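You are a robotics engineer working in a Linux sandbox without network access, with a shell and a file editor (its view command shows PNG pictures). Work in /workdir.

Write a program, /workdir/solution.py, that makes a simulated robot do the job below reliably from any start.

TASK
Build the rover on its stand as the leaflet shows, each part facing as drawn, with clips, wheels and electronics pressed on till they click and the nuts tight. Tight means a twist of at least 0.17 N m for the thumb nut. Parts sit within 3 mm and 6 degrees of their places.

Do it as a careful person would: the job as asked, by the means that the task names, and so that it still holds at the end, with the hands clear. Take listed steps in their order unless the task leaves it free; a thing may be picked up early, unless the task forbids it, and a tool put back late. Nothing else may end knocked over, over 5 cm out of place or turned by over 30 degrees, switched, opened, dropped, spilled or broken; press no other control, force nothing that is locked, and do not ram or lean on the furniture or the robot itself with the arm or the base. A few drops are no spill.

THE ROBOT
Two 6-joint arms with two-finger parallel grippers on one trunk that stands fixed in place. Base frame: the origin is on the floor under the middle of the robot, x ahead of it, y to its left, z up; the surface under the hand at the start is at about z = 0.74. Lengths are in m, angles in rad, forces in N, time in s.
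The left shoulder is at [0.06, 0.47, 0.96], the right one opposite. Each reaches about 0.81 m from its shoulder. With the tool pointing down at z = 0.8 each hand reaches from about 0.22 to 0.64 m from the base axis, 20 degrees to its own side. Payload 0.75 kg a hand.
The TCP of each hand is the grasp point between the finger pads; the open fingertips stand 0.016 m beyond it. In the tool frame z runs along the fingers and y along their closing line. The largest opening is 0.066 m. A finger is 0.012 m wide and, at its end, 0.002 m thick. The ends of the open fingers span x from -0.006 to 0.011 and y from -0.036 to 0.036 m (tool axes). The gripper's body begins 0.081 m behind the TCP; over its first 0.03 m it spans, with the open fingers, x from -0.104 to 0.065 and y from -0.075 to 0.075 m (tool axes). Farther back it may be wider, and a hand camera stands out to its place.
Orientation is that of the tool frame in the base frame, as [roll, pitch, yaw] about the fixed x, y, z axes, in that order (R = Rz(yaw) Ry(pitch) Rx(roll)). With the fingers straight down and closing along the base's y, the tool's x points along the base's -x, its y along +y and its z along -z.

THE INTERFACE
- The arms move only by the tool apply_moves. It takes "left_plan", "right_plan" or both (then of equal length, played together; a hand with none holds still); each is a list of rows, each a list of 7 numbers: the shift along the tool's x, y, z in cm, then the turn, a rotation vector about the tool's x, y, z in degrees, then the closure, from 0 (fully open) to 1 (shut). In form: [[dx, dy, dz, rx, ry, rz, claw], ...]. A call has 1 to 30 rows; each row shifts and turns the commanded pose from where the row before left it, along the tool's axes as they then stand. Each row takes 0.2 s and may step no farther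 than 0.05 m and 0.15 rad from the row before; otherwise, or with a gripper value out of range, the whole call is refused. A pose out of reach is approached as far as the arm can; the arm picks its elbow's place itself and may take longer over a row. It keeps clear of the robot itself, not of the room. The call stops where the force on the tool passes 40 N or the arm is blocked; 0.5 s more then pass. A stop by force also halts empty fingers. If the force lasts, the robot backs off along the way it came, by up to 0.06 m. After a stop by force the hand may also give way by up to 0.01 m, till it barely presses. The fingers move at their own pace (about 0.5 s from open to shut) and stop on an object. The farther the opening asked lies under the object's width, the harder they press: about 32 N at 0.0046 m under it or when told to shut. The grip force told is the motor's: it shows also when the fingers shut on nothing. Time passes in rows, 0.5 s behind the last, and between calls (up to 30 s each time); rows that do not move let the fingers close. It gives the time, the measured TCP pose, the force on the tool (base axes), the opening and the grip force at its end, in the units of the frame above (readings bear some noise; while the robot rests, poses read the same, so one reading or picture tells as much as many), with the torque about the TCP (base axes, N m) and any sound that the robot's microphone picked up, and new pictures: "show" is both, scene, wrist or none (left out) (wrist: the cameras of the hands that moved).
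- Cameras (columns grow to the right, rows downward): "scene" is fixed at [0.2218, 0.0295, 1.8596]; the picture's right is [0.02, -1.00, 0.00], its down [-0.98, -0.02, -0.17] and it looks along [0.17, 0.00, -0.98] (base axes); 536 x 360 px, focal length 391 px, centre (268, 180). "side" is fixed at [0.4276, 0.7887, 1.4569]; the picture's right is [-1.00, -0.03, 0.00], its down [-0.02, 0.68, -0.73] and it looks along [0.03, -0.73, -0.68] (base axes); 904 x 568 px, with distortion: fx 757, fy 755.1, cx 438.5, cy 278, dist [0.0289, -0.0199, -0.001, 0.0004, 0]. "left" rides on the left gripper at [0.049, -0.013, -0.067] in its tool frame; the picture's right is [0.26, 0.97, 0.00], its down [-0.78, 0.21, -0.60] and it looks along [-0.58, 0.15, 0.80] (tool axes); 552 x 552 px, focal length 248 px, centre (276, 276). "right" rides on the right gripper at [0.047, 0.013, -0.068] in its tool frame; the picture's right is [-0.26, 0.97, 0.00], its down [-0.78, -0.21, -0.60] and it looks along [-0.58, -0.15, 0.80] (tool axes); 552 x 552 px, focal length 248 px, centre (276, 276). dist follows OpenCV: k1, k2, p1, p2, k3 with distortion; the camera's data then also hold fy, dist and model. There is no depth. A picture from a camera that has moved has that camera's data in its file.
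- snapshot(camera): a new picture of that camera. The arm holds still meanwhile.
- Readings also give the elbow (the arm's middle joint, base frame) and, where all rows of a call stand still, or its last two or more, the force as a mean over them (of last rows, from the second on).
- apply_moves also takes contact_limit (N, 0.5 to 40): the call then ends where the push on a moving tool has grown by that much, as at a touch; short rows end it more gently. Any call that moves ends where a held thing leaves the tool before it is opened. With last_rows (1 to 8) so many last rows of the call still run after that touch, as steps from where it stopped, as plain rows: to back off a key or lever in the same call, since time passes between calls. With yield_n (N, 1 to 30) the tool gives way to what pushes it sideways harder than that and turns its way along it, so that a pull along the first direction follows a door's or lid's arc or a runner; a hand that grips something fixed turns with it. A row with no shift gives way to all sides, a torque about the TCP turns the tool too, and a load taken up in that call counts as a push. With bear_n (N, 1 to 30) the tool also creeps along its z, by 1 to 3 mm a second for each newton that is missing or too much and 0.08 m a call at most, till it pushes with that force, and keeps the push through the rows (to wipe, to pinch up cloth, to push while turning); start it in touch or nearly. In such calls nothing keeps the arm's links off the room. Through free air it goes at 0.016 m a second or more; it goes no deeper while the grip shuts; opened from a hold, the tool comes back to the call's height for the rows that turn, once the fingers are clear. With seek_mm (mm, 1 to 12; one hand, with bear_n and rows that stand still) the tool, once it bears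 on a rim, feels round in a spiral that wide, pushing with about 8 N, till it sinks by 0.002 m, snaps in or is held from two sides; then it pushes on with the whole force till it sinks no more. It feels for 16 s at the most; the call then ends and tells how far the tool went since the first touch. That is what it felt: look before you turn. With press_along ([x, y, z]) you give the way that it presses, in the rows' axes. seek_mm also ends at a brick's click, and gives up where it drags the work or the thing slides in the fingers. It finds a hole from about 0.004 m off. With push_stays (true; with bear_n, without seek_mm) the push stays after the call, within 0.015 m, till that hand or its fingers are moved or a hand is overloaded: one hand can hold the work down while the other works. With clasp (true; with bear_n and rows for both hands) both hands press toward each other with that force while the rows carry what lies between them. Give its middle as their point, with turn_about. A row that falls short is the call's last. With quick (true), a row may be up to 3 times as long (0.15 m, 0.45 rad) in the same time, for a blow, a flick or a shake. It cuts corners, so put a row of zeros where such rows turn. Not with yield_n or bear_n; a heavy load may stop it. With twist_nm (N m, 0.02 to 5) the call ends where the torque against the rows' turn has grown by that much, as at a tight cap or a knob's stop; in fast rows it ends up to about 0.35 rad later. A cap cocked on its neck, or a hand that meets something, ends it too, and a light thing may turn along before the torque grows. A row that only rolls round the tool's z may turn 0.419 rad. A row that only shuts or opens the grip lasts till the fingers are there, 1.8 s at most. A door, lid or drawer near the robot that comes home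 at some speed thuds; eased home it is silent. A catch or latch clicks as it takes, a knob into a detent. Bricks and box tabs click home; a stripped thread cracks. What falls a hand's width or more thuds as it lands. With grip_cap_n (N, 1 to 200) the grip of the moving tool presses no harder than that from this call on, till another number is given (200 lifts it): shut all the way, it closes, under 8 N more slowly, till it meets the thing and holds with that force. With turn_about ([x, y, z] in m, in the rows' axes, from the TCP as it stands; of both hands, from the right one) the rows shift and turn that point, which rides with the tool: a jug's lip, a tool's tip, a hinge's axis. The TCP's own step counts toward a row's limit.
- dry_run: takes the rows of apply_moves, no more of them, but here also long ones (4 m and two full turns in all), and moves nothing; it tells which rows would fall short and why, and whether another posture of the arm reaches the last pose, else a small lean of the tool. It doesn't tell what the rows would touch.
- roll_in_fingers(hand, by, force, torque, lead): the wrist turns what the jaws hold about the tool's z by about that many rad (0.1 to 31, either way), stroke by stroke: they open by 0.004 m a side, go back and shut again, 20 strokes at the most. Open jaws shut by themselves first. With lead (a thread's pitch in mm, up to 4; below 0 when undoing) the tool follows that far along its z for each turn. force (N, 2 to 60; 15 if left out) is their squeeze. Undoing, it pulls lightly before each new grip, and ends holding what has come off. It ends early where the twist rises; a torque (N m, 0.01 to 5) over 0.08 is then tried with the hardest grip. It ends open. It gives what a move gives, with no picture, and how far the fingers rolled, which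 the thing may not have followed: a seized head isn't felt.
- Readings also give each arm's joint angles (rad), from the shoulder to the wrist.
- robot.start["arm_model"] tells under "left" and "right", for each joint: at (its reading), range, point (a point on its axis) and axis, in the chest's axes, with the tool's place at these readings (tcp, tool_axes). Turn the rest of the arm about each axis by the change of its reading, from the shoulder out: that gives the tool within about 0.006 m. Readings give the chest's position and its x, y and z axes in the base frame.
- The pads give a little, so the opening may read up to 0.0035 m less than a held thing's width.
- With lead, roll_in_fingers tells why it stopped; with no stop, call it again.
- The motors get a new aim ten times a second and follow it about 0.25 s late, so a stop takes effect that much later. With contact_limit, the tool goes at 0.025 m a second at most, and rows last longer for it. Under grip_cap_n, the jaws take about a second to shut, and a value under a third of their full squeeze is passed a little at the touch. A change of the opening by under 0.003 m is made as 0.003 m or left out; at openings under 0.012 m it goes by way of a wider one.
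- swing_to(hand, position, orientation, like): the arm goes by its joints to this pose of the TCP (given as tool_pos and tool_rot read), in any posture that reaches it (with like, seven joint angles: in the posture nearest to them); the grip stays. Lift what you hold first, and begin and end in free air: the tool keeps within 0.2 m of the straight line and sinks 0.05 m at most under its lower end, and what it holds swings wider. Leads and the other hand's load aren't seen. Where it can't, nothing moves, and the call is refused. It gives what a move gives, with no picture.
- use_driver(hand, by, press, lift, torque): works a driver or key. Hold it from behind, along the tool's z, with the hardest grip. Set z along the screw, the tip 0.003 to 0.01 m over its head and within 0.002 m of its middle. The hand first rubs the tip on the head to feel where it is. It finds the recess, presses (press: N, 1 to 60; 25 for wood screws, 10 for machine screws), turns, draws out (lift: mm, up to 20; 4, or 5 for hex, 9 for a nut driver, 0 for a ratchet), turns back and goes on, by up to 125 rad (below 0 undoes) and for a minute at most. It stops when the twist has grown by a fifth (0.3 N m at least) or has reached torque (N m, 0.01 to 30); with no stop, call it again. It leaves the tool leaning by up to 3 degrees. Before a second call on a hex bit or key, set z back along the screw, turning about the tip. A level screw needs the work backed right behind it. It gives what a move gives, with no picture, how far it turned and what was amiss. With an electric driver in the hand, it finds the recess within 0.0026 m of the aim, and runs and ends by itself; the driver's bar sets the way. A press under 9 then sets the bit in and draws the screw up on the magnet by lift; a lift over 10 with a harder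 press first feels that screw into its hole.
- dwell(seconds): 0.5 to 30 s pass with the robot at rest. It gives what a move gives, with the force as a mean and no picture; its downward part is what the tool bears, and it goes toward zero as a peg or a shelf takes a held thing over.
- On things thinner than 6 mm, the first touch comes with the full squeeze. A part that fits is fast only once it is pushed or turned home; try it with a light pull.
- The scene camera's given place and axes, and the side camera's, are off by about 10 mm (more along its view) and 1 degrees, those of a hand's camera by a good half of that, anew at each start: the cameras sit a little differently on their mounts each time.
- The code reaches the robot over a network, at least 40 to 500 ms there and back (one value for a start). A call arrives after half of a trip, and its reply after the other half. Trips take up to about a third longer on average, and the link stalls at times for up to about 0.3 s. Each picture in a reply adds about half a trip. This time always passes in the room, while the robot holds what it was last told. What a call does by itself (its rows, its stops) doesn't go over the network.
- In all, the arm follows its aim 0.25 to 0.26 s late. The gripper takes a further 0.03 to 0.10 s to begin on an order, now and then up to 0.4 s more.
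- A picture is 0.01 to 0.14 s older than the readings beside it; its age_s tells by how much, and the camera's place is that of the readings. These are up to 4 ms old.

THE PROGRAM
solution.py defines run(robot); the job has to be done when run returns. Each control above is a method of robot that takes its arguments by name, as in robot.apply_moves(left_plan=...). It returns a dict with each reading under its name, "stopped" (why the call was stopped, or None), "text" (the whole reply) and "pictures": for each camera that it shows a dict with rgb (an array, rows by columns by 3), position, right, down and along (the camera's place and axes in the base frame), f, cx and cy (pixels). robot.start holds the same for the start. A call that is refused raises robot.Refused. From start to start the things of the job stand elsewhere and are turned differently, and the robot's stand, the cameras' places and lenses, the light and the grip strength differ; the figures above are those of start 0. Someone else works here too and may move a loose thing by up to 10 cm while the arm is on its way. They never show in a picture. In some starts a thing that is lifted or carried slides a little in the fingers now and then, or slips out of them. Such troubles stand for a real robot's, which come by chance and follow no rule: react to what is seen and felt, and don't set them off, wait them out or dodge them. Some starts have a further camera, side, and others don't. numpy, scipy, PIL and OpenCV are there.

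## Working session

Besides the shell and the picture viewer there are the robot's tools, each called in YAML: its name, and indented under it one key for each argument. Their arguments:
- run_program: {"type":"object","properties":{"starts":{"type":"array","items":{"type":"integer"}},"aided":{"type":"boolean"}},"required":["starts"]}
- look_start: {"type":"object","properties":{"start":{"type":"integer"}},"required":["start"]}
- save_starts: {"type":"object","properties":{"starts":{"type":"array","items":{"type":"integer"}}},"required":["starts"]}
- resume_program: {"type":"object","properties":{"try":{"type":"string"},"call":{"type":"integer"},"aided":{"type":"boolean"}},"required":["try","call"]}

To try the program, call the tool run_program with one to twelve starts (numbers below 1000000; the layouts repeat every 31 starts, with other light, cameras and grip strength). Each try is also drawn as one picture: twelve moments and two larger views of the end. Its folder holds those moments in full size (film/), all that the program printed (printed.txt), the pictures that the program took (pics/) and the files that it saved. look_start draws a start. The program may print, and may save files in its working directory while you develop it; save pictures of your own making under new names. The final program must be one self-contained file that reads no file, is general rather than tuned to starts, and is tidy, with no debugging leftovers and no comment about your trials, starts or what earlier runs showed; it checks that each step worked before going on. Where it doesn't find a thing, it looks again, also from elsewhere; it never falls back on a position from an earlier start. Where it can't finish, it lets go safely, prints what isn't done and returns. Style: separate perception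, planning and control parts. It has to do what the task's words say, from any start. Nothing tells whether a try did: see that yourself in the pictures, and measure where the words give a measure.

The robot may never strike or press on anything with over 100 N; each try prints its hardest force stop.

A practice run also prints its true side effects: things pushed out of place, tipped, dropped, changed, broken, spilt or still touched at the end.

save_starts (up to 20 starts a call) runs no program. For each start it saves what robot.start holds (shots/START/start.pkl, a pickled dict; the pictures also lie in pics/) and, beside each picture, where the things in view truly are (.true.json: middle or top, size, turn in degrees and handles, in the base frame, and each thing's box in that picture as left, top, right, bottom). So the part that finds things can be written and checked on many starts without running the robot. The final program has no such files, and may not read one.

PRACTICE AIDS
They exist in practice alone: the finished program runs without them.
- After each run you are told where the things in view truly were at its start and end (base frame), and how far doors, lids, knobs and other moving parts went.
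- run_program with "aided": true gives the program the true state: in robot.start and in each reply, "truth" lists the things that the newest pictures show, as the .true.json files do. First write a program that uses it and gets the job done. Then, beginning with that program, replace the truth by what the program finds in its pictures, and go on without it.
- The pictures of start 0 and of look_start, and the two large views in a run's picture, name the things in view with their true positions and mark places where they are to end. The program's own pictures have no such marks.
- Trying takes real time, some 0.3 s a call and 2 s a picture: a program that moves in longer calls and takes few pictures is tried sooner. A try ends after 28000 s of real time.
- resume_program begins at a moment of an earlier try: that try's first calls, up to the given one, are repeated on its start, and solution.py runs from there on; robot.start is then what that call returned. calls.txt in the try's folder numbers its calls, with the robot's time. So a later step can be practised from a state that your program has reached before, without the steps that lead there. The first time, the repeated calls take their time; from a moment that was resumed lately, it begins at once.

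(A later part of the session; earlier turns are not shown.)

```bash
cd /workdir && cat src/c_vision.py | sed -n 1,364p
```

```text
# ======================================================================================
# Perception: pictures, and models fitted to them
# ======================================================================================

MATERIALS = ["blue", "green", "red", "yellow", "brass", "wood", "orange", "black", "white", "metal", "hole", "other"]
MATERIAL = {name: number for number, name in enumerate(MATERIALS)}
UNKNOWN = MATERIAL["other"]
# hue and its spread in degrees, and the saturations between which the colour becomes certain
HUES = {"blue": (222, 16, 0.06, 0.22), "green": (142, 22, 0.05, 0.18), "red": (0, 10, 0.12, 0.3),
        "yellow": (50, 7, 0.12, 0.4), "brass": (43, 8, 0.08, 0.25), "wood": (31, 7, 0.1, 0.25),
        "orange": (22, 8, 0.3, 0.5)}


def ramp(value, low, high):
    return np.clip((value - low) / (high - low), 0, 1)


def likeness(colours):
    """How much colours (the bare table being 1, 1, 1) look like each material."""
    r, g, b = np.moveaxis(colours, -1, 0)
    x, y, level = r - (g + b) / 2, (g - b) * 0.866, colours.max(-1)
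    hue, saturation = np.arctan2(y, x), np.hypot(x, y) / (level + 0.15)
    grey = 1 - ramp(saturation, 0.12, 0.25)
    table = {name: np.exp(-0.5 * (wrap(hue - centre * DEG) / (spread * DEG)) ** 2) * ramp(saturation, low, high)
             for name, (centre, spread, low, high) in HUES.items()}
    table["brass"] = np.maximum(table["brass"], ramp(colours.min(-1), 1.05, 1.3))
    table["black"] = grey * (1 - ramp(level, 0.4, 0.7))
    table["white"] = grey * ramp(level, 0.55, 1.05)
    table["metal"] = grey * ramp(level, 0.1, 0.3)
    table["hole"] = table["other"] = np.ones_like(level)
    return np.stack([table[name] for name in MATERIALS], -1).astype(np.float32)


class Frame:
    """A pose that a fit may adjust."""

    def __init__(self, T):
        self.T = np.array(T, float)


class Picture(Frame):
    """A camera's picture; T is the camera's pose (x right, y down, z along)."""

    SCALE = np.float32(8192)

    def __init__(self, data):
        super().__init__(pose(np.array(data["position"]) * 1000,
                              orthonormal(np.array([data["right"], data["down"], data["along"]]).T)))
        self.f, self.centre = float(data["f"]), np.array([data["cx"], data["cy"]]) - 0.5
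        rgb = np.ascontiguousarray(data["rgb"])
        if data.get("dist") is not None:
            lens = np.array([[self.f, 0, self.centre[0]], [0, data.get("fy", self.f), self.centre[1]], [0, 0, 1]])
            plain = lens.copy()
            plain[1, 1] = self.f
            rgb = cv2.undistort(rgb, lens, np.array(data["dist"], float), None, plain)
        self.rgb = rgb  #D
        self.size, self.hidden, self.riders = np.array(rgb.shape[1::-1]), np.zeros(rgb.shape[:2], np.uint8), []
        smooth = cv2.GaussianBlur(rgb.astype(np.float32), (0, 0), 0.6)
        self.levels = (smooth / self.table_colour(smooth) * self.SCALE).astype(np.uint16)

    def table_colour(self, smooth):
        v, u = np.mgrid[4:self.size[1]:8, 4:self.size[0]:8]
        uv = np.c_[u.ravel(), v.ravel()]
        colours, spot = smooth[uv[:, 1], uv[:, 0]] + 1, self.on_level(uv, TABLE_Z)
        usable = (np.ptp(colours, axis=1) < 0.3 * colours.max(1)) & (colours.mean(1) > 70)
        central = usable & (np.abs(spot[:, 0] - 480) < 260) & (np.abs(spot[:, 1]) < 600)
        colours = colours[central if central.sum() > 150 else usable]
        if len(colours) < 20:
            return np.full(3, 170, np.float32)
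        level = colours.mean(1)
        return (np.median(colours / level[:, None], axis=0) * np.percentile(level, 65)).astype(np.float32)

    def project(self, points):
        local = apply(inv(self.T), points)
        return local[..., :2] / np.maximum(local[..., 2:], 1e-3) * self.f + self.centre

    def rays(self, uv):
        flat = (np.asarray(uv, float) - self.centre) / self.f
        return unit(np.concatenate([flat, np.ones_like(flat[..., :1])], -1)) @ self.T[:3, :3].T

    def on_level(self, uv, z):
        rays = self.rays(uv)
        return self.T[:3, 3] + rays * ((z - self.T[2, 3]) / np.minimum(rays[..., 2], -1e-3))[..., None]

    def shows(self, uv, margin=2):
        inside = ((uv > margin) & (uv < self.size - 1 - margin)).all(-1)
        u, v = np.moveaxis(np.clip(np.rint(uv), 0, self.size - 1).astype(int), -1, 0)
        return inside & (self.hidden[v, u] == 0)

    def sample(self, uv):
        levels = cv2.remap(self.levels, uv.astype(np.float32), None, cv2.INTER_LINEAR, borderMode=cv2.BORDER_REPLICATE)
        return levels / self.SCALE

    def cover(self, things, margin):
        """The pixels that things cover, widened by a margin."""
        mask = np.zeros_like(self.hidden)
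        for thing in things:
            for solid in thing.shape.solids:
                corners = apply(thing.T, solid.corners)
                uv = self.project(corners[(corners - self.T[:3, 3]) @ self.T[:3, 2] > 2])
                if len(uv) > 2:
                    cv2.fillConvexPoly(mask, cv2.convexHull(np.clip(np.rint(uv), -9999, 9999).astype(np.int32)), 1)
        return cv2.dilate(mask, cv2.getStructuringElement(cv2.MORPH_ELLIPSE, (2 * margin + 1,) * 2))

    def share_seen(self, thing):
        """How much of a thing lies in the picture and outside its hidden parts."""
        points = apply(thing.T, thing.shape.points[::max(1, len(thing.shape.points) // 40)])
        return float((self.shows(self.project(points)) & ((points - self.T[:3, 3]) @ self.T[:3, 2] > 15)).mean())


class Thing(Frame):
    """A shape at a pose."""

    def __init__(self, shape, T, part=None):
        super().__init__(T)
        self.shape, self.part = shape, part


def cast(things, origin, rays):
    """First hits of unit rays: distance, thing, solid, material and normal."""
    distance, normal = np.full(len(rays), np.inf), np.zeros((len(rays), 3))
    which, solid, material = np.full(len(rays), -1), np.full(len(rays), -1), np.full(len(rays), UNKNOWN)
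    for number, thing in enumerate(things):
        to = apply(thing.T, thing.shape.centre) - origin
        ahead = rays @ to
        index = np.flatnonzero(to @ to - thing.shape.radius ** 2 < ahead * np.abs(ahead))
        if len(index):
            d, owner, n = thing.shape.cast(apply(inv(thing.T), origin), rays[index] @ thing.T[:3, :3])
            hit = d < distance[index]
            index, owner = index[hit], owner[hit]
            distance[index], which[index], solid[index] = d[hit], number, owner
            material[index] = np.array([MATERIAL[s.material] for s in thing.shape.solids])[owner]
            normal[index] = n[hit] @ thing.T[:3, :3].T
    return distance, which, solid, material, normal


class Outline:
    """The edges of one thing that a picture should show, and where they are found in it."""

    def __init__(self, picture, thing, others=(), most=900):
        self.picture, self.thing = picture, thing
        shape, eye = thing.shape, picture.T[:3, 3]
        to_eye = apply(inv(thing.T), eye) - shape.points
        front1, front2 = (shape.n1 * to_eye).sum(1) > 0, (shape.n2 * to_eye).sum(1) > 0
        index = np.flatnonzero((front1 != front2) | (front1 & shape.sharp))
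        points = apply(thing.T, shape.points[index])
        index = index[picture.shows(picture.project(points)) & ((points - eye) @ picture.T[:3, 2] > 15)]
        thinning = max(1.0, len(index) / (2 * most))
        index = index[np.arange(0, len(index) - 0.5, thinning).astype(int)]
        points = apply(thing.T, shape.points[index])
        uv = picture.project(points)
        tangent = picture.project(points + shape.tangents[index] @ thing.T[:3, :3].T) - uv
        length = np.linalg.norm(tangent, axis=1) * shape.length[index] * thinning
        normal = unit(tangent[:, ::-1] * [1, -1])
        riders = [Thing(rider.shape, picture.T @ rider.T) for rider in picture.riders]
        hits = cast([thing] + [o for o in others if o is not thing] + riders, eye,
                    picture.rays(np.vstack([uv + 0.6 * normal, uv - 0.6 * normal])))
        distance, which, solid, material, facing = (h.reshape(2, len(index), *h.shape[1:]) for h in hits)
        depth = np.linalg.norm(points - eye, axis=1)
        own = (which == 0) & (solid == shape.owner[index])
        slack = 0.7 + 2.5 * depth / picture.f
        seen = own.any(0) & (distance > depth - slack).all(0) & (length > 0.2)
        same = (material[0] == material[1]) & ((facing[0] * facing[1]).sum(1) > 0.85)
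        step = np.ptp(np.minimum(distance, 1e4), axis=0) > 2 * slack
        keep = seen & (~same | step)
        faint = np.where(same, 0.3, np.where(material[0] == material[1], 0.6, 1.0))
        faint = faint * np.where((np.abs(points[:, 2] - TABLE_Z) < 2.5) & (material == UNKNOWN).any(0), 0.4, 1)
        self.index, self.normal, self.material = index[keep], normal[keep], material[:, keep]
        self.weight = (np.minimum(length, 4) / 3 * faint)[keep]
        self.found, self.strength = np.zeros((keep.sum(), 1, 2)), np.zeros((keep.sum(), 1))

    def points(self):
        return apply(self.thing.T, self.thing.shape.points[self.index])

    def search(self, reach):
        """Collects the likely places of each edge point within reach pixels across it."""
        if not len(self.index):
            return
        uv, normal = self.picture.project(self.points()), self.normal
        offsets = np.arange(-reach - 2.5, reach + 2.6, 0.5)
        line = uv[:, None] + offsets[:, None] * normal[:, None]
        aside = (normal[:, ::-1] * [1, -1])[:, None]
        colours = sum(self.picture.sample(line + k * aside) for k in (-1, 0, 1)) / 3
        change = colours[:, 2:] - colours[:, :-2]
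        tint = change - change.mean(-1, keepdims=True)
        slope = np.sqrt((change ** 2).mean(-1) + 3 * (tint ** 2).mean(-1))
        before, here, after = slope[:, 2:-4], slope[:, 3:-3], slope[:, 4:-2]
        peak = (here > before) & (here >= after) & self.picture.shows(line[:, 4:-4], 1)
        best = np.argsort(-here * peak, axis=1)[:, :2 + int(reach / 2)]
        row = np.arange(len(uv))[:, None]
        before, here, after = before[row, best], here[row, best], after[row, best]
        place = offsets[best + 4] + 0.25 * np.clip((before - after) / np.minimum(before - 2 * here + after, -1e-6), -1, 1)
        plus, minus = colours[row, best + 7], colours[row, best + 1]
        floor = 0.012 + 0.03 * (plus + minus).mean(-1) / 2
        self.strength = peak[row, best] * here ** 2 / (here ** 2 + floor ** 2) * self.agreement(plus, minus)
        self.found = uv[:, None] + place[..., None] * normal[:, None]

    def agreement(self, plus, minus):
        """How well the colours on both sides of an edge suit the materials expected there."""
        row, (a, b) = np.arange(len(plus)), self.material
        on_plus, on_minus = likeness(plus), likeness(minus)
        darker = (minus.mean(-1) - plus.mean(-1)) / (minus.mean(-1) + plus.mean(-1) + 0.1)
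        tone = np.array([{"black": -2, "hole": -1, "white": 1}.get(name, 0) for name in MATERIALS])
        votes = np.sign(tone[b] - tone[a])[:, None] * np.clip(darker * 8, -1, 1) * 0.7
        for material, sign in ((a, 1), (b, -1)):
            coloured = (material < len(HUES))[:, None]
            votes = votes + coloured * sign * 2 * (on_plus[row, :, material] - on_minus[row, :, material])
        present = np.where((a == b)[:, None], np.maximum(on_plus[row, :, a], on_minus[row, :, a]),
                           on_plus[row, :, a] * 0.5 + on_minus[row, :, b] * 0.5)
        expected = np.where((a == b) | ((tone[a] == tone[b]) & (np.minimum(a, b) >= len(HUES))), 0.7, 0.3)
        return np.clip(expected[:, None] + votes, 0.03, 1) * (0.2 + 0.8 * ramp(present, 0.1, 0.7))

    def misses(self, spread):
        """Each point's distance to its likeliest place in the picture, and the trust in that place."""
        miss = ((self.found - self.picture.project(self.points())[:, None]) * self.normal[:, None]).sum(-1)
        trust = self.strength * np.exp(-0.5 * (miss / spread) ** 2)
        row, best = np.arange(len(miss)), trust.argmax(1)
        return miss[row, best], trust[row, best]

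    def pull(self):
        """Pixels across the edge for each mm that its point moves."""
        local = apply(inv(self.picture.T), self.points())
        inward = -(self.normal * local[:, :2]).sum(1) / local[:, 2]
        return (np.c_[self.normal, inward] * self.picture.f / local[:, 2:]) @ self.picture.T[:3, :3].T

    def quality(self):
        """The share of the expected edges that the picture bears out."""
        return float(self.weight @ self.misses(0.9)[1] / (self.weight.sum() + 1))

    def evidence(self):
        """The thing's pose as seen from the camera, and the information on it, in the thing's own axes."""
        (miss, trust), T = self.misses(0.7), self.thing.T
        pull, weight = self.pull() @ T[:3, :3], np.sqrt(trust * self.weight) / 0.8
        rows = np.c_[pull, np.cross(self.thing.shape.points[self.index], pull)] * weight[:, None]
        information = rows.T @ rows
        step = np.linalg.solve(information + np.diag(np.repeat([4.0, 0.08], 3) ** -2), rows.T @ (miss * weight))
        return inv(self.picture.T) @ T @ pose(step[:3], rot(step[3:])), information


class Tie:
    """What is known of a frame's pose beforehand: relative to another frame, or to the base."""

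    def __init__(self, frame, shift, turn, to=None, at=None):
        """shift, turn: how far it may be off, at the origin and in the axes of the pose at (else at its own origin)."""
        self.frame, self.to = frame, to or Frame(np.eye(4))
        self.relative = inv(self.to.T) @ frame.T
        at = pose(frame.T[:3, 3]) if at is None else at
        spread = np.r_[np.broadcast_to(shift, 3), np.broadcast_to(turn, 3)]
        self.weights = np.kron(np.eye(2), at[:3, :3].T) / spread[:, None] @ lever(at[:3, 3] - frame.T[:3, 3])


class Fit:
    """Adjusts frames so that the edges of things fall on their edges in pictures."""

    def __init__(self, sights, ties, others=()):
        self.sights, self.ties = sights, ties
        self.frames = list({id(t.frame): t.frame for t in ties}.values())
        self.slot = {id(f): slice(6 * k, 6 * k + 6) for k, f in enumerate(self.frames)}
        self.others = list({id(t): t for t in [*others, *(thing for _, thing in sights)]}.values())
        self.outlines, self.information = [], np.eye(6 * len(self.frames))

    def run(self, reach=6, most=900):
        while True:
            self.outlines = [Outline(picture, thing, self.others, most) for picture, thing in self.sights]
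            for outline in self.outlines:
                outline.search(max(reach, 2))
            for share in (0.6, 0.5, 0.4, 0.3):
                self.step(max(reach * share, 0.6))
            if reach <= 2:
                return self
            reach = max(reach * 0.5, 2)

    def rows(self, outline, spread):
        miss, trust = outline.misses(spread)
        pull, points = outline.pull(), outline.points()
        rows = np.zeros((len(miss), 6 * len(self.frames)))
        for frame, sign in ((outline.thing, 1), (outline.picture, -1)):
            if id(frame) in self.slot:
                rows[:, self.slot[id(frame)]] = sign * np.c_[pull, np.cross(points - frame.T[:3, 3], pull)]
        weight = np.sqrt(trust * outline.weight) / (1.3 * spread)
        return rows * weight[:, None], miss * weight

    def tie_rows(self, tie):
        rows = np.zeros((6, 6 * len(self.frames)))
        rows[:, self.slot[id(tie.frame)]] = np.eye(6)
        if id(tie.to) in self.slot:
            rows[:, self.slot[id(tie.to)]] = -lever(tie.frame.T[:3, 3] - tie.to.T[:3, 3])
        return tie.weights @ rows, tie.weights @ gap(tie.frame.T, tie.to.T @ tie.relative)

    def step(self, spread):
        blocks = [self.rows(o, spread) for o in self.outlines if len(o.index)] + [self.tie_rows(t) for t in self.ties]
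        self.information = sum(a.T @ a for a, _ in blocks)
        change = np.linalg.solve(self.information, sum(a.T @ b for a, b in blocks))
        for frame in self.frames:
            frame.T = twist(change[self.slot[id(frame)]], frame.T[:3, 3]) @ frame.T

    def quality(self, thing):
        """The share of a thing's expected edges that was found, and their length in pixels."""
        outlines = [o for o in self.outlines if o.thing is thing]
        lengths = np.array([3 * o.weight.sum() for o in outlines])
        return float(lengths @ [o.quality() for o in outlines] / (lengths.sum() + 1e-6)), float(lengths.sum())


class Matcher:
    """Slides outlines over a part of a picture to find where they match best."""

    def __init__(self, picture, middle, half, slack=1.2):
        self.picture, self.half = picture, int(half)
        self.corner = np.rint(middle).astype(int) - self.half
        v, u = np.mgrid[:2 * self.half + 1, :2 * self.half + 1]
        uv = np.stack([u, v], -1) + self.corner
        colours, shown = picture.sample(uv), picture.shows(uv, 0)
        du, dv = cv2.Sobel(colours, -1, 1, 0) / 8, cv2.Sobel(colours, -1, 0, 1) / 8
        slopes = [np.sqrt(((du * np.cos(a) + dv * np.sin(a)) ** 2).mean(-1)) for a in np.arange(8) * np.pi / 8]
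        floor = 0.008 + 0.02 * colours.mean(-1)
        self.edges = []
        for k in range(8):
            edge = np.maximum(slopes[k] - slopes[k - 4], 0)
            edge = np.where(shown, edge ** 2 / (edge ** 2 + floor ** 2), 0.3).astype(np.float32)
            self.edges.append(cv2.GaussianBlur(edge, (0, 0), slack))
        self.looks = np.where(shown, np.moveaxis(likeness(colours), -1, 0), 0.3).astype(np.float32)

    def best_shift(self, outline, reach):
        """The best score of an outline and its shift in pixels."""
        uv = self.picture.project(outline.points()) - self.corner
        turn = np.rint(np.arctan2(outline.normal[:, 1], outline.normal[:, 0]) / np.pi * 8).astype(int) % 8
        spots = np.rint([uv, uv + 1.8 * outline.normal, uv - 1.8 * outline.normal]).astype(int)
        spots = np.clip(spots, reach, 2 * self.half - reach)
        total = np.zeros((2 * reach + 1,) * 2, np.float32)
        for k, (a, b) in enumerate(outline.material.T):
            here, plus, minus = ((slice(v - reach, v + reach + 1), slice(u - reach, u + reach + 1))
                                 for u, v in spots[:, k])
            if a == UNKNOWN:
                a, b, plus, minus = b, a, minus, plus
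            if b != UNKNOWN:
                colour = (self.looks[a][plus] + self.looks[b][minus]) / 2
            elif a < len(HUES) or a == MATERIAL["black"]:
                colour = self.looks[a][plus] * (1 - 0.8 * self.looks[a][minus])
            else:
                colour = self.looks[a][plus]
            total += outline.weight[k] * (self.edges[turn[k]][here] + 0.2) * (colour + 0.15)
        v, u = np.unravel_index(total.argmax(), total.shape)
        return float(total[v, u] / (outline.weight.sum() + 3)), np.array([u - reach, v - reach])


def match_poses(picture, shape, poses, reach, others=(), level=True):
    """Ranks poses of a shape, each shifted by up to reach mm (on its level, or across the view)."""
    middles = np.array([apply(T, shape.centre) for T in poses])
    local = apply(inv(picture.T), middles.mean(0))
    if local[2] < 20:
        return []
    scale = picture.f / local[2]
    pixels = int(np.clip(reach * scale, 2, 90))
    extent = (shape.radius + np.linalg.norm(middles - middles.mean(0), axis=1).max()) * scale * norm(local) / local[2]
    matcher = Matcher(picture, picture.project(middles.mean(0)), min(extent + pixels + 6, 420))
    ranked = []
    for T, middle in zip(poses, middles):
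        outline = Outline(picture, Thing(shape, T), others, most=70)
        if len(outline.index) > 5:
            score, shift = matcher.best_shift(outline, pixels)
            uv, eye = picture.project(middle) + shift, picture.T[:3, 3]
            moved = picture.on_level(uv, middle[2]) if level else eye + picture.rays(uv) * norm(middle - eye)
            ranked.append((score, pose(moved - middle) @ T))
    return sorted(ranked, key=lambda entry: -entry[0])
```

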